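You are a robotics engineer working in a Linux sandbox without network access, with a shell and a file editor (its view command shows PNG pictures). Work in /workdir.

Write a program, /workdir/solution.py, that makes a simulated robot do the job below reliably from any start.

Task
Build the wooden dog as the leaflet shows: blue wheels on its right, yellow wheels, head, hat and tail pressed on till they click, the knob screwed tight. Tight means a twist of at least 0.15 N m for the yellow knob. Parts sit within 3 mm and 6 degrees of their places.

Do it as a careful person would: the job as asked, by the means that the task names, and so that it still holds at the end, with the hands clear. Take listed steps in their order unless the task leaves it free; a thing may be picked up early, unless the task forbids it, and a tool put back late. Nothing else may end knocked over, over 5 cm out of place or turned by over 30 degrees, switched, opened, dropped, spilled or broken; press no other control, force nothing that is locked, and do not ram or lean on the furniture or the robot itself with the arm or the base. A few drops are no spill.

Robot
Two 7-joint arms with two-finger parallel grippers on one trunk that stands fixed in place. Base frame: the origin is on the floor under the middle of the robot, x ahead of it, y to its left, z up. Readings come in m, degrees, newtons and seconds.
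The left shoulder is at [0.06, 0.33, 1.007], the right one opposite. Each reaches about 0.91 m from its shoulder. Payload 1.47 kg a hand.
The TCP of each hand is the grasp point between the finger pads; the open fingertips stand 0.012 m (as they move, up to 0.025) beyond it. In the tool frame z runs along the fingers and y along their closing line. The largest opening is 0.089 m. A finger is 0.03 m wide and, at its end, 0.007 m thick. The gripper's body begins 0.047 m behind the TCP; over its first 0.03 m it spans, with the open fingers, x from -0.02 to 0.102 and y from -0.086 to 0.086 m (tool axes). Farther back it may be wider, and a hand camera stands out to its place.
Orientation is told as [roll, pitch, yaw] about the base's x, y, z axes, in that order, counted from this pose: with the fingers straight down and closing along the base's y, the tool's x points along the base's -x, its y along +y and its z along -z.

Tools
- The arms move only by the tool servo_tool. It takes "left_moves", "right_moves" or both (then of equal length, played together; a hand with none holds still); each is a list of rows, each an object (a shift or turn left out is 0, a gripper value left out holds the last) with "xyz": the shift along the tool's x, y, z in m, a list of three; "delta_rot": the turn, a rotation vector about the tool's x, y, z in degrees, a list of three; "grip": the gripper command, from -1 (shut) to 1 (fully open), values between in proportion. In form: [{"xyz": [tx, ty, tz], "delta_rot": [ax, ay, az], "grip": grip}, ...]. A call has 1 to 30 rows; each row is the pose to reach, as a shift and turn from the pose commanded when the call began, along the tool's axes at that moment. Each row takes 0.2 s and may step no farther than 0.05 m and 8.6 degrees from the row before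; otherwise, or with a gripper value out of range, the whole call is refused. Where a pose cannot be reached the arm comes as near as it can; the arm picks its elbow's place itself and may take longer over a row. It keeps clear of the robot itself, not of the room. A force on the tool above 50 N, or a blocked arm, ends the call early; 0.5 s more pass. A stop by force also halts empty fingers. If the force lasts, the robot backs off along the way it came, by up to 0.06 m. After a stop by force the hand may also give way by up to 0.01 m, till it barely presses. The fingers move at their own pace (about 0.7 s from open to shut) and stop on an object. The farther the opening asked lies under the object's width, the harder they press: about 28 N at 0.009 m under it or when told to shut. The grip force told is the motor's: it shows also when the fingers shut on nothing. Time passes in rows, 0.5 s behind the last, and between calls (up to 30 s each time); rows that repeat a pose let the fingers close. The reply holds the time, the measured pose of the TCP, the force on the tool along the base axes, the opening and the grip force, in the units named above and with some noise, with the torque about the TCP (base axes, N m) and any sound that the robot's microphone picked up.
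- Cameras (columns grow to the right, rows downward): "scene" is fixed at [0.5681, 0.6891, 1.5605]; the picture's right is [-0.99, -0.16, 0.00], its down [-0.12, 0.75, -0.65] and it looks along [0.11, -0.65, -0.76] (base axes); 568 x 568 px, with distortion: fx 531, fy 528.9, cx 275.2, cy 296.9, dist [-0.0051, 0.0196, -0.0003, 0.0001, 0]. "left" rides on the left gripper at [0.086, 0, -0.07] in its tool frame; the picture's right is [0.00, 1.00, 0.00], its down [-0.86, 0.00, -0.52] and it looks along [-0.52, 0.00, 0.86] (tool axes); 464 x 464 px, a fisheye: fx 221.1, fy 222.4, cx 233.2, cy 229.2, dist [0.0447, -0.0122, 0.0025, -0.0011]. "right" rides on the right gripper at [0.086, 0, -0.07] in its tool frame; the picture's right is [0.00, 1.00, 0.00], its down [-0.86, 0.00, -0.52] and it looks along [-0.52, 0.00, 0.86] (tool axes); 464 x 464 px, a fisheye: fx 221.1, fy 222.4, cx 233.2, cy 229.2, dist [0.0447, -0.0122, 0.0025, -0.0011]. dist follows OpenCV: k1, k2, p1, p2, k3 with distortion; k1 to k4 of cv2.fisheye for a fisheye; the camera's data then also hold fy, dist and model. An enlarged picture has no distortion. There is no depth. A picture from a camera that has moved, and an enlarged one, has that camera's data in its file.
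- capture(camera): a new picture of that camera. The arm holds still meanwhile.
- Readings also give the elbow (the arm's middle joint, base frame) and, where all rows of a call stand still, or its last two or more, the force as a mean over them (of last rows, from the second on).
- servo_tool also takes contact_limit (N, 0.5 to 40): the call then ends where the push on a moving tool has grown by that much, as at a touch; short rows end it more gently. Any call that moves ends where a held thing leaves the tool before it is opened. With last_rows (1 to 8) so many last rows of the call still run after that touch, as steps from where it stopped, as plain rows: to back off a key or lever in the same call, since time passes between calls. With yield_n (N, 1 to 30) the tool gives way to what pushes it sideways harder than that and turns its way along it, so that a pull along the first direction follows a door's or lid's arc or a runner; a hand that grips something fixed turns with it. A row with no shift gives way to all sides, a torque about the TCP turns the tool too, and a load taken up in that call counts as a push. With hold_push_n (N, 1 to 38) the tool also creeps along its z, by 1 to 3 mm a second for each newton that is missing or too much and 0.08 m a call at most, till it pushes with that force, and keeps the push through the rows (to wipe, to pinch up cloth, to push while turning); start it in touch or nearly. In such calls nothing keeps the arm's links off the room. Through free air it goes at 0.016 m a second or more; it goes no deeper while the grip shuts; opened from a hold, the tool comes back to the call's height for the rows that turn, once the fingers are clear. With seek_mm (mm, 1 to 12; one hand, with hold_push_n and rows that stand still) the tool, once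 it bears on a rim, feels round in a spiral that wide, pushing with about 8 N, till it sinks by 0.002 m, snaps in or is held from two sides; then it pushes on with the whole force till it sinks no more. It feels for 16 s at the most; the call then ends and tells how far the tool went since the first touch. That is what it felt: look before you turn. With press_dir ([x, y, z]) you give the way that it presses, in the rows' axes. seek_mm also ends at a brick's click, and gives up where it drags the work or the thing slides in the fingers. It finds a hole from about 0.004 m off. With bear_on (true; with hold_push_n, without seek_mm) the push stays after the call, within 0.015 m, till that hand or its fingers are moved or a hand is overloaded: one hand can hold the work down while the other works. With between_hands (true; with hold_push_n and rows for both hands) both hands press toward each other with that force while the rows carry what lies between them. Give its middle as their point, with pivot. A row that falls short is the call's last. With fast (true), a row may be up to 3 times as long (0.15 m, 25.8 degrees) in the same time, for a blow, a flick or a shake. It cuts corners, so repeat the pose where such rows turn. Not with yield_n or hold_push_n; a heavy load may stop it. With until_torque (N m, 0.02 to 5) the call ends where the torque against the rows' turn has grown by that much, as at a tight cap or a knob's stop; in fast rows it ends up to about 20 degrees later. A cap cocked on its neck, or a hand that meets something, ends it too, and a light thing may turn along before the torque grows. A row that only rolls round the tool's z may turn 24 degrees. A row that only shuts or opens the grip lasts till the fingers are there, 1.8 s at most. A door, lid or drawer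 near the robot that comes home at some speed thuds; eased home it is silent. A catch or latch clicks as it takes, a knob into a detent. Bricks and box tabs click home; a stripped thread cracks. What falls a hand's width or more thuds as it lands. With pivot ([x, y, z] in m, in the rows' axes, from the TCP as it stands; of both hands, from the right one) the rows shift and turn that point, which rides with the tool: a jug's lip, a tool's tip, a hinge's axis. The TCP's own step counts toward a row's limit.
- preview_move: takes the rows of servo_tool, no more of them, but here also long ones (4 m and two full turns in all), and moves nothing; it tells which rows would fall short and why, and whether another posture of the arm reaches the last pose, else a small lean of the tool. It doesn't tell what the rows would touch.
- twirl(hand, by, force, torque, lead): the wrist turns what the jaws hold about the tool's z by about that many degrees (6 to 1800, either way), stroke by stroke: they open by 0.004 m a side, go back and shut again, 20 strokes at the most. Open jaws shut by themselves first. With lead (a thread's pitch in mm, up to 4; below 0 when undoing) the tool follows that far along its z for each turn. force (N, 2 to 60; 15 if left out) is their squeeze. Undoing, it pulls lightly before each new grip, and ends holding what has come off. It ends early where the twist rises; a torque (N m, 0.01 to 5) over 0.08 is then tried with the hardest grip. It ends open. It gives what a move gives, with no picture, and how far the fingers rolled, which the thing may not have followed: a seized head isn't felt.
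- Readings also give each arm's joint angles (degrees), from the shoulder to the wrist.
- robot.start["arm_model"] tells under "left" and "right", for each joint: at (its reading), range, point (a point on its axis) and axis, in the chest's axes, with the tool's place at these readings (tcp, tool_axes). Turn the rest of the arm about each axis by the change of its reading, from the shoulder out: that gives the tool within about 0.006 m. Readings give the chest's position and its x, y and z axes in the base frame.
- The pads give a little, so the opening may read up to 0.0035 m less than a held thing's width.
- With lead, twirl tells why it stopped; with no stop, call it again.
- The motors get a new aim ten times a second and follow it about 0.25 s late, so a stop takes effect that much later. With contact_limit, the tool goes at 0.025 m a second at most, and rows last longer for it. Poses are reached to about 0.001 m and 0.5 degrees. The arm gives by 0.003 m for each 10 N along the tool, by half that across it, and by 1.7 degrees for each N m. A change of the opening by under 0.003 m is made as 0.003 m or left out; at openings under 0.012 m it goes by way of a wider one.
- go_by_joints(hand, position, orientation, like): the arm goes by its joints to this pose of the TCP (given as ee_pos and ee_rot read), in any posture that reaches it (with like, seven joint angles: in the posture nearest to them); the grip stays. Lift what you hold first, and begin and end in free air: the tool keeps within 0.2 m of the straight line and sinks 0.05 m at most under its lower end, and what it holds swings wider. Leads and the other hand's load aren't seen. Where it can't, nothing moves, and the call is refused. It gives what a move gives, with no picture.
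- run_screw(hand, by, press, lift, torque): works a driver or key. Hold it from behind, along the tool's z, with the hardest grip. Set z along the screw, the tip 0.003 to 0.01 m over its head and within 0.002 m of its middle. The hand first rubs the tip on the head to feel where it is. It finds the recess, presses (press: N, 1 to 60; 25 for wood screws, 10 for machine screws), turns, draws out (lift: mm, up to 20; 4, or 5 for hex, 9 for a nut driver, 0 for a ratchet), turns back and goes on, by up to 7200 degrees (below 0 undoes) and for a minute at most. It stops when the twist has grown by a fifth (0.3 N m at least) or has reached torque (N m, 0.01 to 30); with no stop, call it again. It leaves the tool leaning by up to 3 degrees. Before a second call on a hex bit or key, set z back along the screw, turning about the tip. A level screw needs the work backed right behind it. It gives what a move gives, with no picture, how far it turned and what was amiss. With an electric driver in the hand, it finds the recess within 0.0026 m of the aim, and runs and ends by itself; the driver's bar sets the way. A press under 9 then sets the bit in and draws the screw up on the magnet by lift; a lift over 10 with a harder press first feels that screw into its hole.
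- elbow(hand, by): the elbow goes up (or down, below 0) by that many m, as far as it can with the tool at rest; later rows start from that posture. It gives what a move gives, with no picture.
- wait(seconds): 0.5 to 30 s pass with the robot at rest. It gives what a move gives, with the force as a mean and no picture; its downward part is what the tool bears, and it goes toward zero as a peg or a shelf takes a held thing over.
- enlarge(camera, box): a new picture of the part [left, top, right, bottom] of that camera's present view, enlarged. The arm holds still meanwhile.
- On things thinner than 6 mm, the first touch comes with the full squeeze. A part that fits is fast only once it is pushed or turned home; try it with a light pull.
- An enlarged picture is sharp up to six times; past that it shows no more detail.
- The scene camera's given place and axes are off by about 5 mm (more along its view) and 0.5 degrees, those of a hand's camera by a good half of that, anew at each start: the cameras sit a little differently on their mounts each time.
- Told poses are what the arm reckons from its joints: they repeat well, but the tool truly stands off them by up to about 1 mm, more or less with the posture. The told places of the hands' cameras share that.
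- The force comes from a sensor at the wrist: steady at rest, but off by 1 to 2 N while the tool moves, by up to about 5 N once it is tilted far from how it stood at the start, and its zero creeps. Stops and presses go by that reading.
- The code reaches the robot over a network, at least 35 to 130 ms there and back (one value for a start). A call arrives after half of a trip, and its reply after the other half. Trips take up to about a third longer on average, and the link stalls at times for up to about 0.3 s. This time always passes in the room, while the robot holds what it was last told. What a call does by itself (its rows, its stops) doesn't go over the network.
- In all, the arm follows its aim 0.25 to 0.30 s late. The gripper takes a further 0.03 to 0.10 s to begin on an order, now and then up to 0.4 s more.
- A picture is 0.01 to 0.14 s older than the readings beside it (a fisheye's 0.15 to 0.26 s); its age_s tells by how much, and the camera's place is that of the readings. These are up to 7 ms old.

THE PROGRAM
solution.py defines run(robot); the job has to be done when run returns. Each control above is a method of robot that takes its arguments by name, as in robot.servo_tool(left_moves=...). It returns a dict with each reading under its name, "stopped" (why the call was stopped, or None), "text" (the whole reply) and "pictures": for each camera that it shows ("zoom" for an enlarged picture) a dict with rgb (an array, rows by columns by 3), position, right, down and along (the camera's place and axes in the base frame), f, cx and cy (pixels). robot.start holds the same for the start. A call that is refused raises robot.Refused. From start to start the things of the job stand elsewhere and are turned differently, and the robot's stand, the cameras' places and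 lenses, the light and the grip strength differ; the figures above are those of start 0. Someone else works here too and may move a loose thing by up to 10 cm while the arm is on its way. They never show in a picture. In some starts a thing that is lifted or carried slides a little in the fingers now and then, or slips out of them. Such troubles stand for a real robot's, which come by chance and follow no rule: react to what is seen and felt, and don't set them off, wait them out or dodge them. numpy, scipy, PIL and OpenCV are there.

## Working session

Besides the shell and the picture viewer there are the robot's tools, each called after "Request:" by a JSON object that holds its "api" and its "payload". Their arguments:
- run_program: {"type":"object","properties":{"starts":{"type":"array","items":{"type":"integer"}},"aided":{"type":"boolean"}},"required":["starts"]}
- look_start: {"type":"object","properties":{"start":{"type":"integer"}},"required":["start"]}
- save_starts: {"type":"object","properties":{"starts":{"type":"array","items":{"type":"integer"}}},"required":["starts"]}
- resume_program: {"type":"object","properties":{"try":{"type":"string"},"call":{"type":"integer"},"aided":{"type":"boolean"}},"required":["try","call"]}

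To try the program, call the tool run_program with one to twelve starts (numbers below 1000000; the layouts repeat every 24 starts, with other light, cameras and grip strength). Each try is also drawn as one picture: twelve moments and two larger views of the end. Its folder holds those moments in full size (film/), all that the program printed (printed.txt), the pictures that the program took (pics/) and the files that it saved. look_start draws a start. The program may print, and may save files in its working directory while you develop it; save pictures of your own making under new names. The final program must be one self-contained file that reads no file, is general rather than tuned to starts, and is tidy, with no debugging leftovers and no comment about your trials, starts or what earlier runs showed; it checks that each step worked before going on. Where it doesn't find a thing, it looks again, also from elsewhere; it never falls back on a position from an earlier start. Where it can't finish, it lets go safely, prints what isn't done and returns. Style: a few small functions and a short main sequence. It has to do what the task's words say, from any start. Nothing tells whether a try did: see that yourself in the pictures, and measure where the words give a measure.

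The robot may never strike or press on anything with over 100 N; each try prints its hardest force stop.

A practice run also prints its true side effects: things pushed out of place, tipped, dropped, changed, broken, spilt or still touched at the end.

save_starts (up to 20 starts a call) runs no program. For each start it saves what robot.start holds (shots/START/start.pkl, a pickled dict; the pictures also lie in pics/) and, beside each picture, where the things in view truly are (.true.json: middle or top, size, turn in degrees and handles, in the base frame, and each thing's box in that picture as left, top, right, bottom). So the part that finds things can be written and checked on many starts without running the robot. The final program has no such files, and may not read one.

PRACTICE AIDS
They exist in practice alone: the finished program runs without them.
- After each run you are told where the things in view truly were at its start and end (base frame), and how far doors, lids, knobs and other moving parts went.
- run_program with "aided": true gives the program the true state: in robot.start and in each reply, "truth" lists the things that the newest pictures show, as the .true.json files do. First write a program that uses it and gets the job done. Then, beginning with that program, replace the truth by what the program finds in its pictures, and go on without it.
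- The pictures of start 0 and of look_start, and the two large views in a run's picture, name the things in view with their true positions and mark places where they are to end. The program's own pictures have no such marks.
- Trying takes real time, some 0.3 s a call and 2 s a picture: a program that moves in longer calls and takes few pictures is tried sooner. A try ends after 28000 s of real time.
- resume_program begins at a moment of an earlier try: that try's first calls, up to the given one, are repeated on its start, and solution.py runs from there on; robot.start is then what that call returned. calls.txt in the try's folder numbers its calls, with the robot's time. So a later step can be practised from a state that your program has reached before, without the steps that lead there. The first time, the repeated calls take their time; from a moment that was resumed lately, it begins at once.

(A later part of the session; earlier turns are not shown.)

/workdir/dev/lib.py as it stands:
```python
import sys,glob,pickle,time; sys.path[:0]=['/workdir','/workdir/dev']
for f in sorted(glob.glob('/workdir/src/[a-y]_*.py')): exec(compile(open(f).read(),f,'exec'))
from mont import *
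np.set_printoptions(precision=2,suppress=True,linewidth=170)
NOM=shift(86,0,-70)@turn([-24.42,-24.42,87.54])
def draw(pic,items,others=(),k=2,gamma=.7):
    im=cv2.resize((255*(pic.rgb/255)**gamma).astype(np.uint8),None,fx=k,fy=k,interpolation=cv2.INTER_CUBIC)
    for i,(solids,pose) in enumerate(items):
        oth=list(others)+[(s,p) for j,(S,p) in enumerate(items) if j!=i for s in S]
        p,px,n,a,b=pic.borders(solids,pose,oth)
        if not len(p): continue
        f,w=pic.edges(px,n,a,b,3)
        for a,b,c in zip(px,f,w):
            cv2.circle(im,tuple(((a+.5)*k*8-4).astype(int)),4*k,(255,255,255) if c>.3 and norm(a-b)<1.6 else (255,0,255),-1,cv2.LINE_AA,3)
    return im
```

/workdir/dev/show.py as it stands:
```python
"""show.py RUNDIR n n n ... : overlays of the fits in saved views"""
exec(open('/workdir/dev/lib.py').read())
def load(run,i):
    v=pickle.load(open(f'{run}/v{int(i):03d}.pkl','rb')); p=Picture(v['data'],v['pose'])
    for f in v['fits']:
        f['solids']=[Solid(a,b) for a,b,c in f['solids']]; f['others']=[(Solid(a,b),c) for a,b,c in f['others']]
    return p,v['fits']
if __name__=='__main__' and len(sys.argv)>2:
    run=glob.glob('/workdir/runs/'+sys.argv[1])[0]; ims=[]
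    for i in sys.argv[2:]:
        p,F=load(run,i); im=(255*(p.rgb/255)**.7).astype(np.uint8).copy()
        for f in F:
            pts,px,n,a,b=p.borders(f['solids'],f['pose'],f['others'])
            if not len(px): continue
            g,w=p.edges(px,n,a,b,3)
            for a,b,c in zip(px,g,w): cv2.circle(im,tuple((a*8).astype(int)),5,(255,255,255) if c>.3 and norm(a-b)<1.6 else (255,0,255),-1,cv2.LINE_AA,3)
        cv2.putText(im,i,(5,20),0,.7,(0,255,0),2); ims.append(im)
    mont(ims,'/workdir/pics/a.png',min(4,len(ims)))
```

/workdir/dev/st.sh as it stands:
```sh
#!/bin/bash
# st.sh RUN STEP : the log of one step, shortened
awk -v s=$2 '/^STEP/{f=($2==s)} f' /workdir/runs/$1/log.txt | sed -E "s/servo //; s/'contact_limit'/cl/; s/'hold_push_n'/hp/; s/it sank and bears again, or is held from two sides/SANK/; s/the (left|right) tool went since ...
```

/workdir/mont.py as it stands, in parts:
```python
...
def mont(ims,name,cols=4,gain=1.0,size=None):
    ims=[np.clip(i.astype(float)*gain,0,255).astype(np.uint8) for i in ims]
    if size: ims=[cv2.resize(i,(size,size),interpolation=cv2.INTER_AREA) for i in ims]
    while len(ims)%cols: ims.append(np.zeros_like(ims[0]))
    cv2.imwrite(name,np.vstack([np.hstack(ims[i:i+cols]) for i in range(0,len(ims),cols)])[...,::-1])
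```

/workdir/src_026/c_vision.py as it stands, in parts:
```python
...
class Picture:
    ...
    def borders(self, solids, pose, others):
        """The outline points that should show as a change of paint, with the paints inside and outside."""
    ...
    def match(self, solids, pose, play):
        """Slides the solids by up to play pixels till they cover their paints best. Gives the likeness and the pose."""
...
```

```bash
cd /workdir && sh dev/st.sh 027_start49 10 190 | head -40;  sh dev/st.sh 027_start55 10 190 | head -24
```

```text
STEP 10 putting the head on call 515
 v63 search head 0.84 [ 535.58 -337.08  733.08] up [ 0. -1. -0.]
 PICK head right lean 30 -> 60 w71 tcp [ 11.5  -12.29  24.1 ] to [ 588. -312.  710.] [0. 0. 1.]
 #523 t1069 r {cl: 6} [ 554.7 -356.4  767.2] F [-0.3, 0.3, 1.2] w83.7 g1 7: TOUCH 
MISHAP the right hand met something on its way down
 v64 search body 0.55 [628.96 -87.45 717.  ] up [ 0. -0.  1.]
 v64 search head 0.79 [ 575.19 -351.25  732.9 ] up [ 0. -1.  0.]
 v64 search ears 0.62 [522.55 -59.51 704.99] up [-0. -0.  1.]
 v64 search hat 0.70 [ 717.68 -425.08  709.95] up [ 0. -0.  1.]
 v64 search tail 0.74 [730.2  331.87 721.81] up [-0.99  0.   -0.1 ]
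 v68 search head 0.80 [ 535.45 -337.4   733.  ] up [ 0. -1. -0.]
 PICK head right lean 30 -> 60 w71 tcp [ 11.5  -12.29  24.1 ] to [ 588. -312.  710.] [0. 0. 1.]
 #549 t1142 r {cl: 6} [ 554.2 -356.3  767.8] F [0.1, 0.1, 2.1] w82.8 g0 7: TOUCH 
MISHAP the right hand met something on its way down
 v69 search body 0.57 [629.54 -87.37 716.89] up [ 0. -0.  1.]
 v69 search head 0.81 [ 575.01 -350.64  732.92] up [ 0. -1.  0.]
 v69 search ears 0.74 [522.24 -59.9  704.95] up [-0. -0.  1.]
 v69 search hat 0.67 [ 717.69 -424.27  709.97] up [0. 0. 1.]
 v69 search tail 0.78 [731.06 330.08 721.8 ] up [-0.99 -0.   -0.1 ]
 v73 search head 0.80 [ 535.24 -337.32  733.05] up [ 0. -1. -0.]
 PICK head right lean 45 -> 45 w71 tcp [ 11.5  -10.04  27.04] to [ 588. -312.  717.] [0. 0. 1.]
 #575 t1211 r {cl: 6} [ 557.  -356.8  768.2] F [-0.2, 0.0, 2.0] w83.1 g1 8: TOUCH 
MISHAP the right hand met something on its way down
 v74 search body 0.61 [630.06 -86.7  716.74] up [-0.  0.  1.]
 v74 search head 0.82 [ 575.43 -350.59  732.9 ] up [ 0. -1.  0.]
 v74 search ears 0.74 [523.3  -59.28 704.98] up [ 0. -0.  1.]
 v74 search hat 0.67 [ 718.33 -424.35  709.95] up [0. 0. 1.]
 v74 search tail 0.78 [731.25 329.89 721.78] up [-0.99  0.   -0.1 ]
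 v78 search head 0.80 [ 535.64 -336.96  733.1 ] up [ 0. -1. -0.]
 PICK head right lean 30 -> 60 w71 tcp [ 11.5  -12.29  24.1 ] to [ 588. -312.  710.] [0. 0. 1.]
 #602 t1282 r {cl: 6} [ 554.3 -355.9  767.8] F [-0.5, 0.2, 1.1] w83.1 g0 7: TOUCH 
MISHAP the right hand met something on its way down
 v79 search body 0.55 [629.13 -87.71 716.82] up [ 0. -0.  1.]
 v79 search head 0.79 [ 574.55 -351.15  732.91] up [-0. -1.  0.]
 v79 search ears 0.64 [522.9  -59.97 705.  ] up [-0. -0.  1.]
 v79 search hat 0.70 [ 717.55 -425.01  709.92] up [0. 0. 1.]
 v79 search tail 0.75 [731.31 329.16 721.8 ] up [-0.99  0.   -0.1 ]
 v83 search head 0.79 [ 535.05 -337.1   733.14] up [ 0. -1. -0.]
 PICK head right lean 45 -> 45 w71 tcp [ 11.5  -10.04  27.04] to [ 588. -312.  717.] [0. 0. 1.]
 #629 t1360 r {cl: 6} [ 557.3 -356.2  767.8] F [-0.5, 0.1, 2.9] w83.1 g0 7: TOUCH 
STEP 10 putting the head on call 656
 v72 search head 0.78 [ 674.43 -189.12  732.95] up [ 0.  1. -0.]
 PICK head right lean 60 -> 30 w71 tcp [11.5   5.35 26.26] to [644.  48. 705.] [0. 0. 1.]
 #665 t1342 r {cl: 6} [ 651.2 -205.1  767.7] F [2.4, 1.7, 2.3] w82.3 g0 7: TOUCH 
MISHAP the right hand met something on its way down
 v73 search body 0.56 [692.85 336.81 721.86] up [ 0. -0.  1.]
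 v73 search head 0.77 [ 675.21 -190.04  732.91] up [ 0. -1. -0.]
 v73 search ears 0.78 [ 728.85 -129.09  709.95] up [ 0. -0.  1.]
 v73 search hat 0.67 [ 750.86 -241.88  709.98] up [0. 0. 1.]
 v73 search tail 0.77 [757.37 464.32 721.81] up [-0.99 -0.   -0.1 ]
 v77 search head 0.78 [ 674.49 -189.05  733.25] up [ 0.  1. -0.]
 PICK head right lean 45 -> 45 w71 tcp [11.5  10.04 27.04] to [644.  48. 705.] [0. 0. 1.]
 joints right [-135.9  -33.6  150.8  112.5  141.2   10.2   54.4]
 #692 t1421 r {cl: 6} [ 650.9 -204.9  763. ] F [1.4, 1.0, 0.6] w82.9 g0 11: TOUCH 
MISHAP the right hand met something on its way down
 v78 search body 0.54 [693.04 336.66 721.79] up [ 0. -0.  1.]
 v78 search head 0.73 [ 676.6  -192.21  732.91] up [-0. -1. -0.]
 v78 search ears 0.75 [ 728.61 -129.51  709.93] up [0. 0. 1.]
 v78 search hat 0.69 [ 751.01 -242.02  709.96] up [0. 0. 1.]
 v78 search tail 0.78 [757.82 464.3  721.79] up [-0.99 -0.   -0.1 ]
 v82 search head 0.72 [ 634.17 -195.71  732.54] up [ 0. -1.  0.]
 PICK head right lean 22 -> 68 w71 tcp [11.5  -6.67 19.7 ] to [644.  48. 712.] [0. 0. 1.]
 #718 t1495 r {cl: 6} [ 655.  -203.7  766.3] F [0.2, 0.2, 0.8] w82.9 g0 7: TOUCH 
MISHAP the right hand met something on its way down
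```

```bash
cd /workdir && python dev/show.py 027_start49 63 68 64 66; cp pics/a.png pics/b.png; python dev/show.py 027_start55 72 77 82; python - <<'E'
import cv2,numpy as np
a=cv2.imread('/workdir/pics/b.png');b=cv2.imread('/workdir/pics/a.png')
b=np.pad(b,((0,0),(0,a.shape[1]-b.shape[1]),(0,0)))
cv2.imwrite('/workdir/pics/a.png',np.vstack([a,b]))
E
grep -h "search head" runs/027_start49/log.txt runs/027_start55/log.txt | head -20
```

```text
    v2 search head 0.81 [ 575.77 -350.15  732.93] up [ 0. -1.  0.]
    v40 search head 0.82 [ 575.43 -351.01  732.84] up [ 0. -1.  0.]
    v63 search head 0.84 [ 535.58 -337.08  733.08] up [ 0. -1. -0.]
    v64 search head 0.79 [ 575.19 -351.25  732.9 ] up [ 0. -1.  0.]
    v68 search head 0.80 [ 535.45 -337.4   733.  ] up [ 0. -1. -0.]
    v69 search head 0.81 [ 575.01 -350.64  732.92] up [ 0. -1.  0.]
    v73 search head 0.80 [ 535.24 -337.32  733.05] up [ 0. -1. -0.]
    v74 search head 0.82 [ 575.43 -350.59  732.9 ] up [ 0. -1.  0.]
    v78 search head 0.80 [ 535.64 -336.96  733.1 ] up [ 0. -1. -0.]
    v79 search head 0.79 [ 574.55 -351.15  732.91] up [-0. -1.  0.]
    v83 search head 0.79 [ 535.05 -337.1   733.14] up [ 0. -1. -0.]
    v2 search head 0.73 [ 675.39 -191.05  732.89] up [-0. -1. -0.]
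    v34 search head 0.82 [ 675.22 -189.71  732.92] up [-0. -1. -0.]
    v72 search head 0.78 [ 674.43 -189.12  732.95] up [ 0.  1. -0.]
    v73 search head 0.77 [ 675.21 -190.04  732.91] up [ 0. -1. -0.]
    v77 search head 0.78 [ 674.49 -189.05  733.25] up [ 0.  1. -0.]
    v78 search head 0.73 [ 676.6  -192.21  732.91] up [-0. -1. -0.]
    v82 search head 0.72 [ 634.17 -195.71  732.54] up [ 0. -1.  0.]
    v83 search head 0.82 [ 676.46 -192.02  732.93] up [-0. -1. -0.]
    v87 search head 0.79 [ 634.09 -195.8   732.95] up [ 0. -1.  0.]
```

View /workdir/pics/a.png

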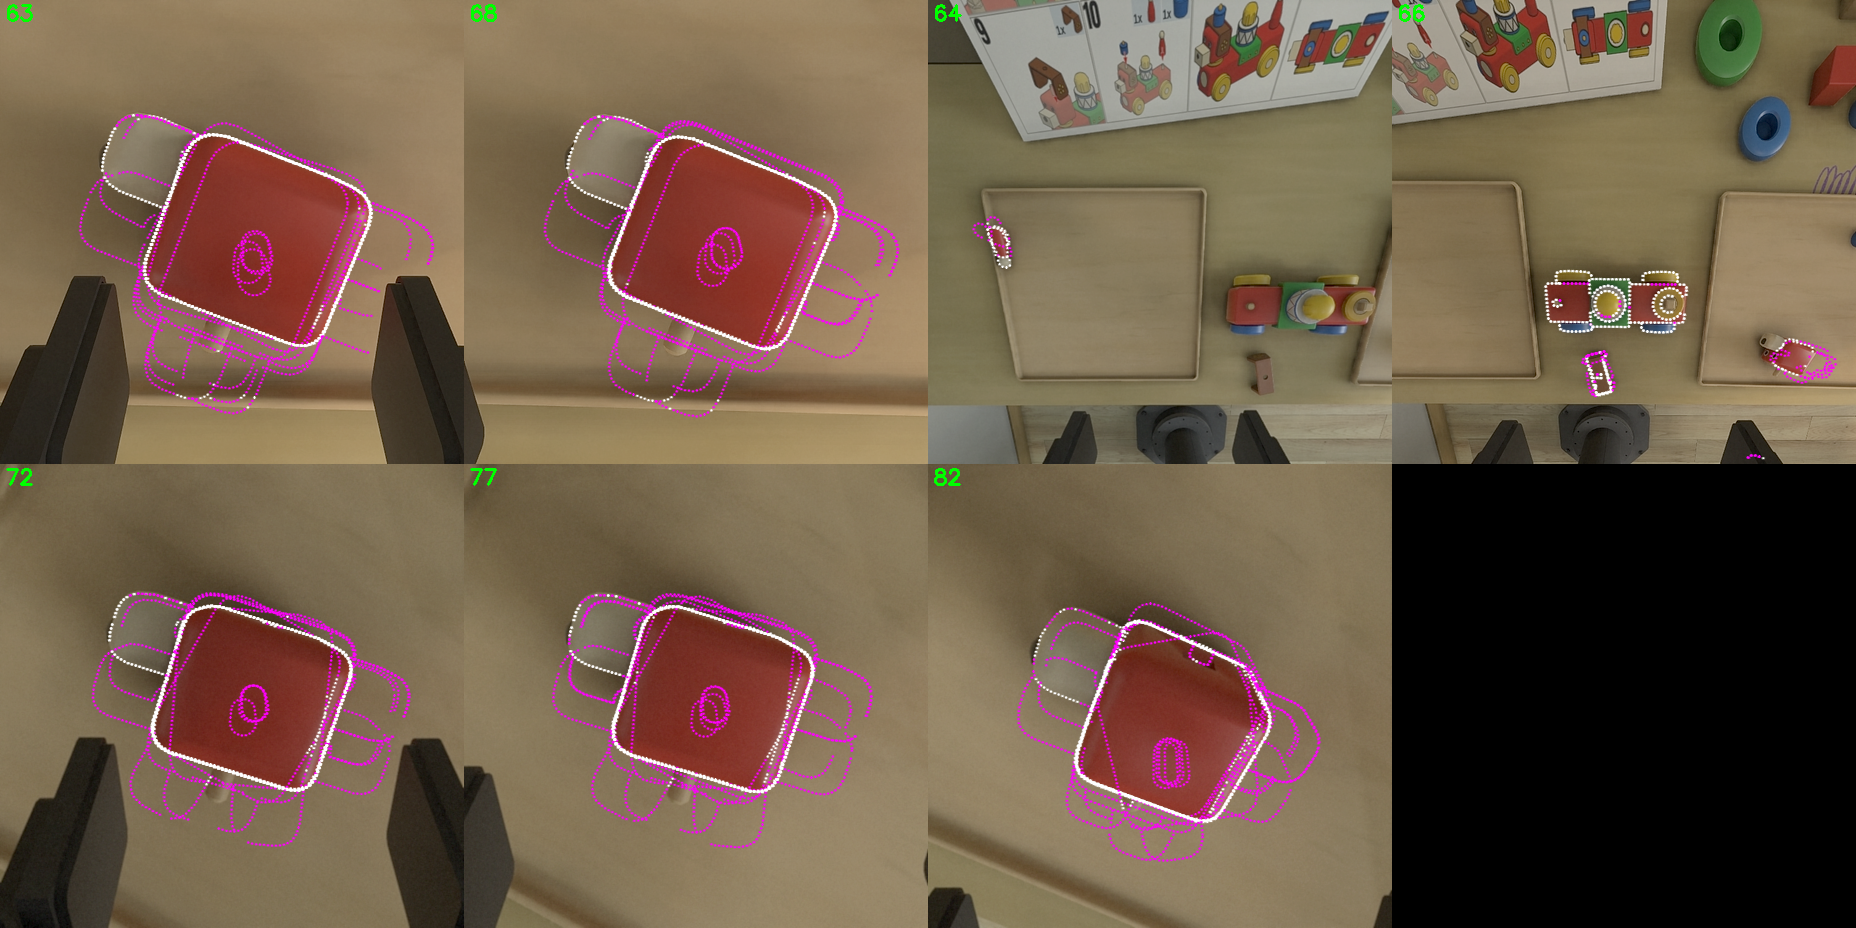

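```bash
cd /workdir && cat dev/lib.py | head -30; cat > /tmp/e.py <<'E'
exec(open('/workdir/dev/show.py').read().split("if __name__")[0])
for run,i in (('027_start49',63),('027_start55',72),('027_start55',82)):
    p,F=load('/workdir/runs/'+run,i)
    for f in F:
        print(run,i,f['pose'][:3,3],f['pose'][2,:3],'share %.2f'%f['share'],'cover %.2f'%p.match(f['solids'],f['pose'],2)[0], len(p.borders(f['solids'],f['pose'],f['others'])[0]))
    cv2.imwrite(f'/workdir/pics/w{i}.png',np.hstack([p.rgb[...,::-1]]+[np.dstack([255*p.paints[k]]*3) for k in('white','red')]))
mont([cv2.imread(f'/workdir/pics/w{i}.png')[...,::-1] for i in (63,72)],'/workdir/pics/a.png',1)
E
python /tmp/e.py; diff <(sed -n '/^def guesses/,$p' src_021/f_search.py) <(sed -n '/^def guesses/,$p' src/f_search.py); diff src_021/c_vision.py src/c_vision.py
```

```text
import sys,glob,pickle,time; sys.path[:0]=['/workdir','/workdir/dev']
for f in sorted(glob.glob('/workdir/src/[a-y]_*.py')): exec(compile(open(f).read(),f,'exec'))
from mont import *
np.set_printoptions(precision=2,suppress=True,linewidth=170)
NOM=shift(86,0,-70)@turn([-24.42,-24.42,87.54])
def draw(pic,items,others=(),k=2,gamma=.7):
    im=cv2.resize((255*(pic.rgb/255)**gamma).astype(np.uint8),None,fx=k,fy=k,interpolation=cv2.INTER_CUBIC)
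    for i,(solids,pose) in enumerate(items):
        oth=list(others)+[(s,p) for j,(S,p) in enumerate(items) if j!=i for s in S]
        p,px,n,a,b=pic.borders(solids,pose,oth)
        if not len(p): continue
        f,w=pic.edges(px,n,a,b,3)
        for a,b,c in zip(px,f,w):
            cv2.circle(im,tuple(((a+.5)*k*8-4).astype(int)),4*k,(255,255,255) if c>.3 and norm(a-b)<1.6 else (255,0,255),-1,cv2.LINE_AA,3)
    return im
027_start49 63 [ 574.7  -352.33  732.85] [ 0. -1.  0.] share 0.88 cover 0.72 219
027_start49 63 [ 554.2  -344.46  709.18] [-0. -0.  1.] share 0.23 cover 0.72 233
027_start49 63 [ 555.22 -344.16  709.91] [ 0. -0.  1.] share 0.22 cover 0.73 255
027_start49 63 [ 552.56 -342.46  710.59] [0. 0. 1.] share 0.39 cover 0.72 230
027_start49 63 [ 552.74 -342.5   719.98] [ 0.   -0.02  1.  ] share 0.49 cover 0.70 244
027_start49 63 [ 574.69 -352.33  732.9 ] [0. 1. 0.] share 0.83 cover 0.79 201
027_start49 63 [ 535.58 -337.08  733.08] [-0.  1. -0.] share 0.77 cover 0.79 219
027_start49 63 [ 545.79 -360.35  733.04] [0. 1. 0.] share 0.34 cover 0.72 206
027_start49 63 [ 574.68 -352.36  732.89] [0.   1.   0.01] share 0.83 cover 0.79 202
027_start49 63 [ 535.58 -337.08  733.08] [ 0. -1. -0.] share 0.89 cover 0.80 189
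027_start49 63 [ 574.7  -352.34  732.93] [ 0. -1.  0.] share 0.89 cover 0.72 219
027_start49 63 [ 558.86 -326.83  733.06] [ 0. -1. -0.] share 0.37 cover 0.71 209
027_start55 72 [ 674.42 -189.09  732.92] [ 0. -1. -0.] share 0.88 cover 0.68 194
027_start55 72 [ 655.49 -193.42  711.44] [ 0. -0.  1.] share 0.45 cover 0.70 224
027_start55 72 [ 650.72 -192.83  709.85] [-0. -0.  1.] share 0.42 cover 0.71 203
027_start55 72 [ 655.55 -193.41  711.52] [-0.  0.  1.] share 0.45 cover 0.70 232
027_start55 72 [ 656.38 -193.63  713.95] [0.02 0.01 1.  ] share 0.45 cover 0.69 224
027_start55 72 [ 674.43 -189.12  732.95] [ 0.  1. -0.] share 0.78 cover 0.78 190
027_start55 72 [ 633.39 -198.04  732.96] [-0.  1. -0.] share 0.75 cover 0.76 199
027_start55 72 [ 662.5  -212.44  732.94] [-0.  1.  0.] share 0.20 cover 0.70 184
027_start55 72 [ 674.44 -189.2   732.86] [ 0.01  1.   -0.  ] share 0.78 cover 0.78 190
027_start55 72 [ 633.39 -198.04  732.96] [ 0. -1. -0.] share 0.77 cover 0.77 192
027_start55 72 [ 653.72 -172.68  732.85] [-0. -1.  0.] share 0.24 cover 0.71 189
027_start55 72 [ 674.43 -189.08  732.97] [ 0. -1. -0.] share 0.87 cover 0.68 194
027_start55 82 [ 675.98 -190.58  732.82] [ 0. -1. -0.] share 0.80 cover 0.62 173
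027_start55 82 [ 652.28 -192.87  709.3 ] [ 0. -0.  1.] share 0.44 cover 0.73 202
027_start55 82 [ 653.46 -193.81  708.59] [-0. -0.  1.] share 0.49 cover 0.70 206
027_start55 82 [ 653.78 -195.44  708.57] [0. 0. 1.] share 0.43 cover 0.66 206
027_start55 82 [ 652.45 -194.13  705.55] [0.01 0.   1.  ] share 0.54 cover 0.70 202
027_start55 82 [ 675.96 -190.92  732.77] [ 0.  1. -0.] share 0.70 cover 0.72 193
027_start55 82 [ 634.22 -195.42  732.67] [0. 1. 0.] share 0.61 cover 0.71 179
027_start55 82 [ 654.3  -212.36  733.97] [0. 1. 0.] share 0.40 cover 0.70 180
027_start55 82 [ 675.69 -191.12  732.38] [ 0.01  1.   -0.02] share 0.70 cover 0.73 192
027_start55 82 [ 634.17 -195.71  732.54] [ 0. -1.  0.] share 0.70 cover 0.74 190
027_start55 82 [ 656.36 -169.72  733.32] [-0. -1.  0.] share 0.37 cover 0.71 185
027_start55 82 [ 640.75 -181.22  732.98] [ 0. -1.  0.] share 0.16 cover 0.66 177
20,21c20,21
<     def trial(odds, pose, picture):
<         pose, share = picture.fit(thing.solids, pose, RESTING, others, reaches=(5, 12))
---
>     def trial(odds, pose, picture, spread=RESTING):
>         pose, share = picture.fit(thing.solids, pose, spread, others, reaches=(5, 12))
26,30c26,30
<     results, (usual, fallen) = [(0.0, thing.pose)], RESTS[thing.kind]
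<     if thing.pose is not HERE:
<         results.append(trial(1, thing.pose, max(pictures, key=lambda picture: nearness(picture, thing.pose))))
<     for rest, odds, count in [(rest, 1, 3) for rest in usual] + [(rest, 0.85, 2) for rest in fallen]:
<         found, tried = [guess for picture in pictures for guess in guesses(picture, bench, thing, rest, likely)], []
---
>     def best_of(trials):
>         return max(trials, key=lambda result: result[0])
> 
>     def trials_for(rest, odds, count):
>         found, tried, trials = [guess for picture in pictures for guess in guesses(picture, bench, thing, rest, likely)], [], []
34,36c34,45
<                 results.append(trial(odds, pose, picture))
<     score, pose = max(results, key=lambda result: result[0])
<     return pose, score
---
>                 trials.append(trial(odds, pose, picture))
>         if trials and len(pictures) == 1:
>             score, pose = trial(0.89, best_of(trials)[1], pictures[0], LEANING)
>             trials += [(score, pose)] * int(pose[2, :3] @ rest[2, :3] < 0.99)
>         return trials
> 
>     results, (usual, fallen) = [(0.0, thing.pose)], RESTS[thing.kind]
>     if thing.pose is not HERE:
>         results.append(trial(1, thing.pose, max(pictures, key=lambda picture: nearness(picture, thing.pose))))
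>     for rest, odds, count in [(rest, 1, 3) for rest in usual] + [(rest, 0.89, 2) for rest in fallen]:
>         results += trials_for(rest, odds, count)
>     return best_of(results)[::-1][ WARN:0@0.975] global loadsave.cpp:1063 imwrite_ Unsupported depth image for selected encoder is fallbacked to CV_8U.
```

View /workdir/pics/a.png

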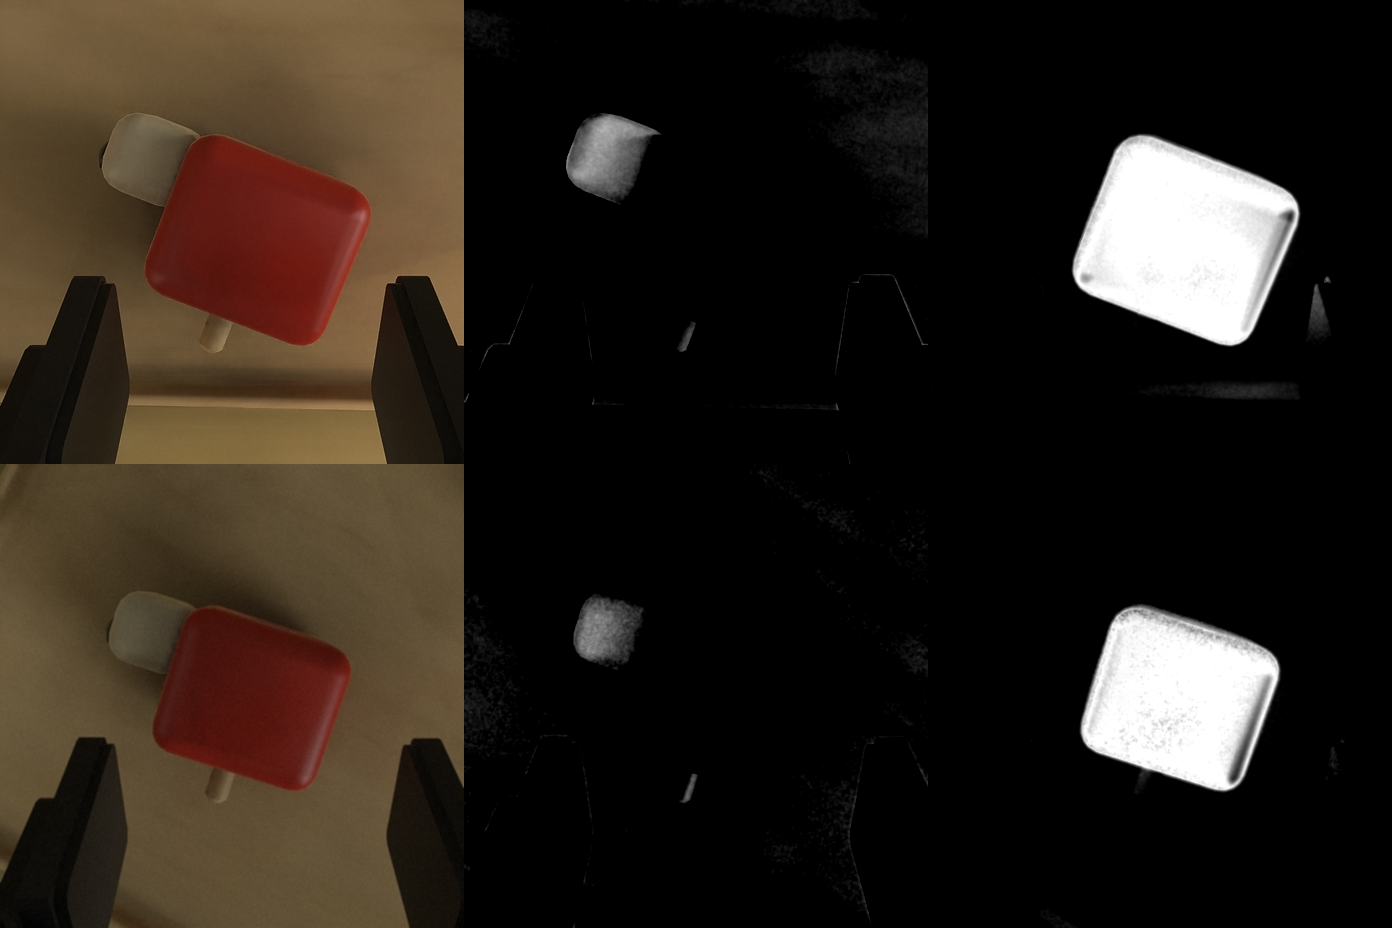

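```bash
cd /workdir && sh dev/st.sh 027_start48 1 170 | grep -vE "search (head|saddle|drum|ears|collar|knob|hat|yellow|tail)|joints" | head -100
```

```text
STEP 1 mounting the blue wheels call 20
 v6 search blue wheel 0.95 [672.83 152.94 710.16] up [ 0.   -0.01  1.  ]
 PICK blue wheel left lean 0 -> 0 w8 tcp [ 0.    0.   57.77] to [568. 527. 705.] [0. 0. 1.]
 #28 t73 l {cl: 6} [672.4 153.2 768. ] F [-0.1, -0.1, 0.2] w19.5 g0  
 v7 fit blue 3 share 0.99 at [569.48 527.52 725.85] moved [-0.74  0.19 -4.57  0.29 -0.09  0.09]
 #36 t85 l {cl: 4} [567.3 527.4 771.7] F [0.1, 0.0, 0.0] w8.0 g28  
 #41 t90 l {cl: 3} [567.2 527.3 768.4] F [0.1, 0.2, 0.1] w8.0 g27 5: TOUCH 
 v8 search blue wheel 0.93 [716.5  306.6  709.99] up [ 0. -0.  1.]
 PICK blue wheel left lean 15 -> 15 w8 tcp [-3.56  0.   57.3 ] to [688. 527. 705.] [0. 0. 1.]
 #51 t107 l {cl: 6} [712.3 306.4 766.9] F [-0.2, 0.0, 0.1] w19.9 g0  
 #55 t113 l {cl: 6} [683.8 526.1 787.1] F [0.0, -0.1, -0.1] w8.0 g27  
 v9 fit blue 3 share 0.97 at [687.34 526.52 730.41] moved [ 0.01  0.21  0.42  0.31 -0.35  0.  ]
 #59 t117 l {cl: 4} [684.3 526.5 767.1] F [-0.2, 0.1, 0.0] w8.0 g27  
 #64 t124 l {cl: 3} [684.7 525.4 762.1] F [-0.3, 0.1, 0.4] w8.0 g28 9: TOUCH 
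 v10 search body 0.90 [698.22  -6.05 704.36] up [0. 0. 1.]
 PICK body right lean 15 -> 15 w8 tcp [-4.44  0.   88.3 ] to [588.  24. 705.] [0. 0. 1.]
 #75 t153 r {cl: 6} [702.8  -6.7 793.1] F [-0.4, 0.2, 0.4] w19.5 g0  
 #79 t161 r {cl: 6} [588.6  28.2 818.3] F [-0.4, 0.6, -2.6] w8.0 g28  
 v11 fit red 9 share 0.96 at [588.81  23.21 729.79] moved [ 0.4   0.32 -0.32  0.27 -0.09 -0.06]
 #84 t166 r {cl: 4} [587.8  28.3 798.7] F [-0.4, 0.5, -2.6] w8.0 g28  
 #89 t173 r {cl: 3} [588.4  28.7 793.4] F [-0.2, 0.7, -1.9] w8.0 g28 9: TOUCH 
 v12 search body 0.87 [588.1   23.88 704.76] up [-0.  0.  1.]
 PICK body left lean 15 -> 40 w8 tcp [-8.    3.56 90.3 ] to [553.71  23.85 683.54] [-0.    0.82  0.57]
 #100 t196 l {cl: 6} [591.9  32.1 795.2] F [-0.5, 0.0, 0.1] w19.5 g0  
 #102 t199 l {cl: 15} [567.5  31.5 798.9] F [1.6, -0.2, 2.3] w8.0 g28  
 #103 t200 l {cl: 15} [544.9  31.4 797.7] F [0.1, 0.2, 5.2] w8.0 g28  
 #104 t202 l {cl: 15} [519.5  31.2 789. ] F [-4.5, 1.8, 11.5] w8.0 g28  
 #105 t204 l {cl: 15} [504.4  33.2 767.4] F [0.3, 0.9, -0.4] w8.0 g28  
 #106 t206 l {cl: 15} [490.3  31.7 757.8] F [-0.3, 0.4, -0.4] w8.0 g28  
 #107 t207 l {cl: 15} [483.1  31.8 743.4] F [-1.0, 1.2, 9.2] w8.0 g28  
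 #112 t215 l {cl: 6} [520.1  24.  800.3] F [-0.2, 0.0, 0.0] w20.4 g0  
 v13 search body 0.89 [567.87  23.85 729.15] up [ 0.  1. -0.]
 #117 t222 l {cl: 6} [520.2  24.3 800.3] F [-0.3, 0.0, 0.1] w20.4 g0  
 v14 search body 0.90 [567.93  24.09 729.01] up [ 0.  1. -0.]
 PICK body left lean 0 -> 0 w50 tcp [16.   17.62 25.  ] to [628.19 539.03 743.05] [0. 1. 0.]
 #123 t237 l {cl: 6} [543.    8.1 746.1] F [-0.3, -0.1, 0.3] w61.5 g0  
INJECT slip (9, 0)
SLIP at [574.61  74.02 762.25]
MISHAP made to slip
 v15 search body 0.69 [575.66  52.17 729.01] up [-0.  1.  0.]
 v15 search blue wheel 0.86 [691.01 526.59 704.92] up [-0.  0.  1.]
 v15 search blue wheel 0.86 [568.91 527.06 704.94] up [0. 0. 1.]
 v19 search blue wheel 0.93 [688.47 526.08 705.14] up [ 0. -0.  1.]
 PICK blue wheel left lean 15 -> 15 w8 tcp [-3.44 -0.92 57.3 ] to [688. 527. 705.] [0. 0. 1.]
 #152 t303 l {cl: 6} [684.6 524.6 762.3] F [-0.3, 0.1, 0.3] w19.5 g0  
 v20 fit blue 3 share 0.96 at [688.44 527.08 729.96] moved [ 0.08  0.17 -0.32  0.19 -0.15 -0.05]
 #159 t311 l {cl: 4} [684.  525.8 767.6] F [-0.3, -0.1, 0.4] w8.0 g28  
 #164 t317 l {cl: 3} [685.2 526.2 763.3] F [-0.1, 0.0, 0.5] w8.0 g28 7: TOUCH 
 v21 search blue wheel 0.93 [567.68 527.31 705.23] up [ 0.01 -0.    1.  ]
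 PICK blue wheel left lean 0 -> 0 w8 tcp [ 0.    0.   57.77] to [568. 527. 705.] [0. 0. 1.]
 #174 t334 l {cl: 6} [566.8 527.5 762.7] F [-0.3, -0.4, 0.4] w19.5 g0  
 #178 t338 l {cl: 6} [567.3 527.1 787.8] F [-0.3, -0.1, 0.2] w8.0 g28  
 v22 fit blue 3 share 0.98 at [567.11 526.73 730.2 ] moved [-0.1   0.2   0.17  0.3  -0.02  0.02]
 #182 t343 l {cl: 4} [567.9 527.1 767.4] F [-0.4, -0.1, 0.3] w8.0 g28  
 #187 t349 l {cl: 3} [568.2 527.  762.8] F [-0.3, 0.0, 0.7] w8.0 g28 9: TOUCH 
 #193 t361 l {cl: 6} [531.1  61.4 799.1] F [-0.2, -0.1, 0.3] w19.9 g0  
 v23 search body 0.74 [525.52  75.81 730.22] up [-0.  1.  0.]
 PICK body left lean 0 -> 0 w50 tcp [16.   17.62 25.  ] to [628.58 539.43 743.11] [0. 1. 0.]
 #200 t376 l {cl: 6} [548.6  93.9 747.3] F [-0.4, 0.5, 0.0] w61.9 g0  
 v24 fit blue 3 share 0.96 at [688.96 527.33 704.92] moved [ 0.18 -0.17 -0.21 -0.06 -0.18 -0.98]
 v25 fit blue 3 share 0.80 at [569.33 526.21 704.98] moved [ 0.92 -1.16 -0.12 -0.09  0.04 -0.49]
 #211 t392 l {cl: 6} [646.1 513.3 830.9] F [-0.2, -0.1, -2.6] w50.0 g27  
 v26 fit red 9 share 0.09 at [629.63 538.35 815.12] moved [ 0.07 -0.26  1.83  0.04 -0.79 -0.17]
 v26 fit red 9 share 0.10 at [629.97 538.09 818.41] moved [-0.27 -0.01  5.12 -0.11 -5.7   0.74]
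MISHAP the body has shifted in the fingers
 #215 t401 l {cl: 3} [646.6 513.4 841.4] F [-0.4, -0.2, -2.6] w50.0 g27  
 #216 t404 l {cl: 3} [646.2 514.  817.8] F [-0.3, -0.3, -1.9] w50.0 g28 10: TOUCH 
 v27 search body 0.68 [611.99 475.22 729.38] up [-0.  1.  0.]
 v27 search blue wheel 0.79 [550.23 593.92 704.95] up [ 0. -0.  1.]
 v27 search blue wheel 0.76 [695.42 535.8  704.95] up [-0. -0.  1.]
 v31 search blue wheel 0.93 [550.22 593.14 705.21] up [ 0.01 -0.    1.  ]
 PICK blue wheel left lean 0 -> 0 w8 tcp [ 0.    0.   57.77] to [560. 553. 705.] [ 0. -0.  1.]
 #242 t461 l {cl: 6} [549.7 593.4 762.7] F [-0.3, -0.1, 0.2] w20.4 g0  
 #246 t466 l {cl: 6} [559.8 553.1 787.7] F [-0.4, 0.0, 0.0] w8.0 g28  
 v32 fit blue 3 share 0.98 at [559.81 553.2  729.95] moved [ 0.25  0.12  0.02  0.22 -0.4  -0.05]
 #250 t471 l {cl: 4} [560.5 553.  767.5] F [-0.3, -0.1, -0.1] w8.0 g28  
 #255 t477 l {cl: 3} [560.  552.9 763.1] F [-0.3, 0.1, 0.2] w8.0 g28 8: TOUCH 
 v33 search blue wheel 0.89 [694.07 535.65 705.24] up [0. 0. 1.]
 PICK blue wheel left lean 15 -> 15 w8 tcp [-3.09 -1.78 57.3 ] to [680. 553. 705.] [ 0. -0.  1.]
 #265 t494 l {cl: 6} [690.9 534.  762.6] F [-0.4, 0.2, 0.2] w19.5 g0  
 #269 t498 l {cl: 6} [676.5 550.8 787.7] F [-0.3, 0.1, 0.0] w8.0 g28  
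 v34 fit blue 3 share 1.00 at [679.56 552.39 730.82] moved [ 0.26  0.15  0.41  0.02 -0.41  0.15]
 #274 t503 l {cl: 4} [676.6 550.9 766.8] F [-0.2, 0.0, 0.0] w8.0 g28  
 #279 t510 l {cl: 3} [676.9 551.7 762.3] F [-0.5, 0.3, 0.4] w8.0 g28 7: TOUCH 
 #284 t517 l {cl: 6} [598.3 439.8 799.2] F [-0.4, 0.2, 0.1] w19.5 g0  
 v35 search body 0.66 [610.76 471.01 732.09] up [ 0.03 -0.98  0.2 ]
 PICK body left lean 26 -> 25 w50 tcp [20.91 -4.53 25.  ] to [717.  248.  734.1] [ 0. -1.  0.]
 #290 t540 l {cl: 6} [595.4 444.4 787.1] F [-0.6, 0.6, -0.2] w61.9 g1 10: TOUCH 
MISHAP the left hand met something on its way down
 v36 search body 0.87 [612.17 469.88 732.16] up [ 0.03 -0.98  0.2 ]
 v36 search blue wheel 0.78 [561.5  553.56 705.13] up [0.01 0.   1.  ]
 v36 search blue wheel 0.78 [682.27 554.24 704.98] up [-0.  0.  1.]
 v40 search blue wheel 0.89 [680.25 553.35 705.13] up [0. 0. 1.]
 PICK blue wheel left lean 15 -> 15 w8 tcp [-3.09 -1.78 57.3 ] to [680. 553. 705.] [ 0. -0.  1.]
 #315 t598 l {cl: 6} [676.3 552.  762.1] F [-0.4, 0.1, 0.2] w20.4 g0  
 #319 t602 l {cl: 6} [677.3 551.5 787.5] F [-0.4, 0.0, -0.1] w8.0 g28  
 v41 fit blue 3 share 1.00 at [680.33 553.27 730.46] moved [-0.03  0.13  0.36  0.04 -0.46  0.08]
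 #323 t607 l {cl: 4} [676.9 550.9 766.1] F [-0.4, 0.0, -0.1] w8.0 g28  
 #328 t613 l {cl: 3} [676.5 551.5 762.1] F [-0.3, 0.0, 0.5] w8.0 g27 8: TOUCH 
 v42 search blue wheel 0.91 [560.82 552.82 705.07] up [ 0.01 -0.    1.  ]
```

```bash
cd /workdir && cat > dev/raw.py <<'E'
"""raw.py RUN:i ... : plain views with the best few fits' scores printed"""
exec(open('/workdir/dev/show.py').read().split("if __name__")[0])
ims=[]
for a in sys.argv[1:]:
    run,i=a.split(':'); p,F=load(glob.glob('/workdir/runs/'+run)[0],i); im=(255*(p.rgb/255)**.7).astype(np.uint8).copy(); cv2.putText(im,a,(5,20),0,.6,(0,255,0),2); ims.append(im)
mont(ims,'/workdir/pics/a.png',min(4,len(ims)))
E
python dev/raw.py 027_start48:{14,15,23,26,27,35,36,43}; sh dev/st.sh 027_start48 1 170 | grep -vE "search (head|saddle|drum|ears|collar|knob|hat|yellow|tail)|joints" | tail -n +101
```

```text
 PICK blue wheel left lean 0 -> 0 w8 tcp [ 0.    0.   57.77] to [560. 553. 705.] [ 0. -0.  1.]
 #338 t629 l {cl: 6} [560.4 552.5 762.8] F [-0.5, 0.0, 0.1] w19.5 g0  
 v43 fit blue 3 share 1.00 at [559.49 553.14 731.1 ] moved [ 0.22  0.18  0.07  0.22 -0.43 -0.02]
 #345 t637 l {cl: 4} [560.  553.  767.6] F [-0.2, 0.0, -0.4] w8.0 g28  
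 #347 t640 l {cl: 3} [560.1 553.  767.8] F [-0.2, -0.2, 0.2] w8.0 g28 3: TOUCH 
MISHAP the blue wheel met something on its way down
 v44 fit blue 3 share 0.98 at [580.1  551.73 726.24] moved [ 0.18 -0.01 -4.06  0.13  0.15 -0.  ]
 #354 t648 l {cl: 4} [580.2 551.9 772.3] F [-0.3, 0.0, -0.3] w8.0 g28  
 #359 t654 l {cl: 3} [580.6 552.1 767.8] F [-0.1, 0.0, 0.2] w8.0 g28 8: TOUCH 
 v45 search body 0.90 [612.27 469.69 731.99] up [ 0.03 -0.98  0.2 ]
 v45 search blue wheel 0.79 [682.72 553.67 704.94] up [-0.  0.  1.]
 v45 search blue wheel 0.78 [581.24 552.29 704.99] up [0. 0. 1.]
 v49 search blue wheel 0.90 [579.71 551.62 705.14] up [0. 0. 1.]
 PICK blue wheel left lean 0 -> 0 w8 tcp [ 0.    0.   57.77] to [560. 553. 705.] [0. 0. 1.]
 #387 t720 l {cl: 6} [578.9 551.2 762.7] F [-0.3, 0.0, -0.1] w19.9 g0  
 v50 fit blue 3 share 1.00 at [560.94 553.11 730.76] moved [-0.54  0.13 -0.07  0.13 -0.12 -0.  ]
 #394 t731 l {cl: 4} [559.6 553.1 768. ] F [-0.2, -0.1, -0.3] w8.0 g28  
 #396 t734 l {cl: 3} [559.6 553.3 762.7] F [-0.1, -0.2, 0.1] w8.0 g28 8: TOUCH 
 v51 search blue wheel 0.90 [680.11 552.5  705.06] up [ 0.   -0.01  1.  ]
 PICK blue wheel left lean 15 -> 15 w8 tcp [-3.09 -1.78 57.3 ] to [680. 553. 705.] [ 0. -0.  1.]
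 #406 t751 l {cl: 6} [676.4 551.1 762.1] F [-0.2, 0.2, 0.1] w19.5 g0  
 v52 fit blue 3 share 1.00 at [680.93 553.65 731.41] moved [-0.63  0.17  0.69  0.09 -0.22  0.05]
 #413 t760 l {cl: 4} [676.  550.6 766.5] F [-0.4, 0.3, 0.1] w8.0 g28  
 #418 t765 l {cl: 3} [676.4 550.6 761.6] F [-0.2, 0.2, 0.3] w8.0 g28 7: TOUCH 
 #423 t774 l {cl: 6} [597.7 457.2 811.2] F [-0.1, 0.1, 0.1] w19.5 g0  
 v53 search body 0.77 [610.43 469.04 732.86] up [ 0.03 -0.98  0.21]
 PICK body left lean 28 -> 27 w8 tcp [-8.   -3.56 90.3 ] to [615.23 445.07 713.38] [0.03 0.21 0.98]
 #429 t789 l {cl: 6} [637.7 390.5 759.4] F [-0.7, 0.5, 0.0] w19.5 g0  
 #431 t792 l {cl: 15} [636.8 395.9 776.3] F [-0.6, 0.4, -3.0] w8.0 g28  
 #432 t794 l {cl: 15} [635.  406.5 790. ] F [-0.8, 0.6, -2.9] w8.0 g28  
 #433 t795 l {cl: 15} [632.4 419.2 799.8] F [-0.6, 0.0, -3.0] w8.0 g27  
 #434 t796 l {cl: 15} [629.  437.6 803.6] F [-0.4, 0.7, -2.7] w8.0 g28  
 #435 t798 l {cl: 15} [624.9 453.7 802. ] F [-0.1, 0.0, -2.9] w8.0 g28  
 #436 t800 l {cl: 15} [620.5 468.5 801.6] F [0.0, 0.2, -3.0] w8.0 g28  
 v54 search body 0.83 [609.96 487.98 704.73] up [-0.  0.  1.]
MISHAP the body did not roll over
```

View /workdir/pics/a.png

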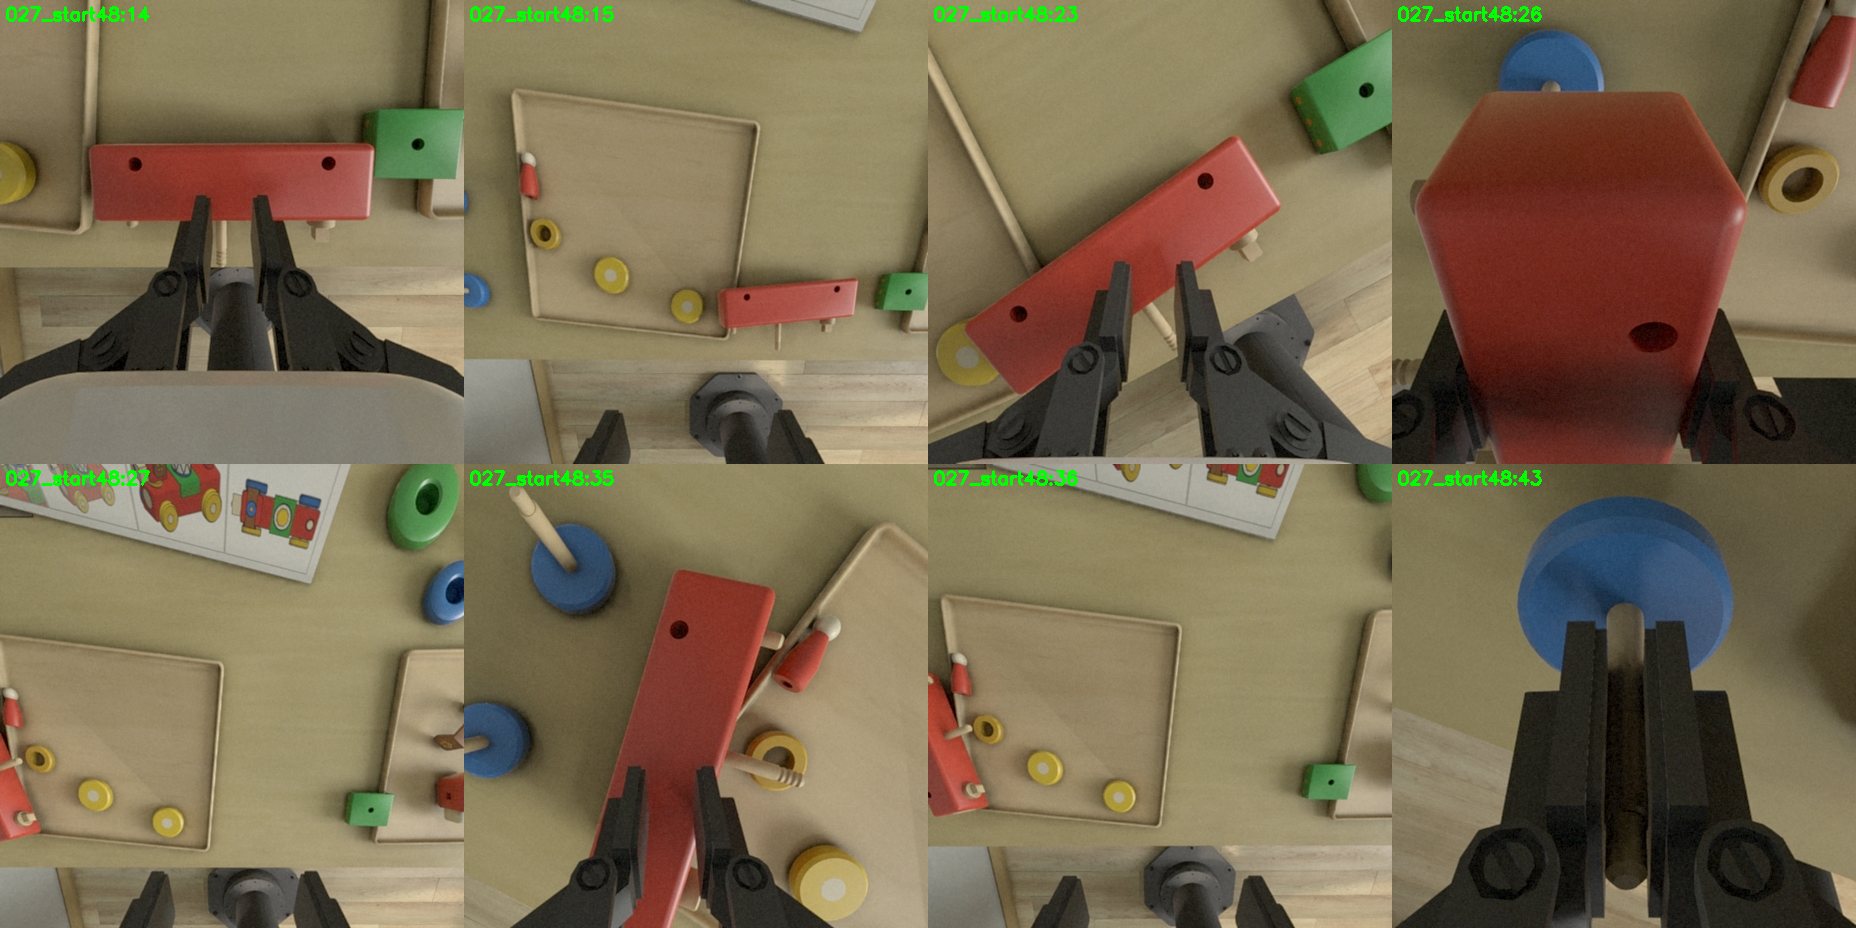

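```bash
cd /workdir && sh dev/st.sh 027_start53 1 170 | grep -vE "search (head|saddle|drum|ears|collar|knob|hat|yellow|tail)|joints|fit blue|w8.0" | sed -n '/INJECT slip/,$p' | grep -vE "blue|#[0-9]+ t[0-9]+ l \{cl: 6\}.*g0  $"
```

```text
INJECT slip (9, 1)
SLIP at [749.74  95.17 794.35]
 #74 t152 l  [758.8  95.  881. ] F [-0.1, -0.2, 0.4] w16.3 g0  heard: thud
MISHAP made to slip
 v11 search body 0.87 [732.53  10.46 728.62] up [0. 1. 0.]
 #143 t263 r {cl: 6} [720.   22.8 799.5] F [-0.1, 0.0, 0.3] w88.8 g0  
 v19 search body 0.88 [745.09  57.75 729.31] up [-0.  1. -0.]
 PICK body left lean 15 -> 15 w50 tcp [12.99 17.23 25.  ] to [655.33 600.15 743.08] [0. 1. 0.]
 #151 t283 l {cl: 6} [750.2  29.5 755.3] F [-0.1, -0.1, 0.3] w62.1 g0 15: TOUCH 
MISHAP the left hand met something on its way down
 v20 search body 0.92 [749.41  56.92 728.76] up [-0.  1.  0.]
 #221 t405 r {cl: 6} [722.2  21.3 799.5] F [0.0, 0.2, 0.5] w88.8 g0  
 v28 search body 0.87 [746.17  57.5  729.1 ] up [-0.01  1.    0.  ]
 PICK body left lean 15 -> 15 w50 tcp [12.99 17.23 25.  ] to [655.12 592.01 743.1 ] [0. 1. 0.]
 #232 t433 l {cl: 6} [750.8  28.7 755.2] F [-1.4, 0.4, 2.0] w62.1 g0 16: TOUCH 
MISHAP the left hand met something on its way down
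 v29 search body 0.91 [749.51  56.74 728.78] up [-0.01  1.    0.01]
 #298 t552 r {cl: 6} [722.8  21.8 799.7] F [-0.1, -0.3, 0.1] w88.8 g0  
 v37 search body 0.87 [746.5   57.57 729.28] up [-0.  1. -0.]
 PICK body left lean 15 -> 15 w50 tcp [12.99 17.23 25.  ] to [655.22 600.23 743.07] [0. 1. 0.]
 #305 t570 l {cl: 6} [751.6  29.4 755.9] F [-0.8, -0.1, 0.5] w61.6 g0 15: TOUCH 
MISHAP the left hand met something on its way down
 v38 search body 0.90 [750.59  55.83 729.16] up [-0.  1.  0.]
 #370 t690 r {cl: 6} [724.   21.2 799.3] F [-0.2, 0.2, 0.8] w88.8 g0  
 v46 search body 0.87 [746.47  57.29 729.43] up [-0.  1. -0.]
 PICK body left lean 15 -> 15 w50 tcp [12.99 17.23 25.  ] to [654.94 600.66 743.04] [0. 1. 0.]
 #379 t717 l {cl: 6} [752.1  28.9 755.6] F [-1.1, 0.2, 1.0] w61.6 g0 16: TOUCH 
MISHAP the left hand met something on its way down
```

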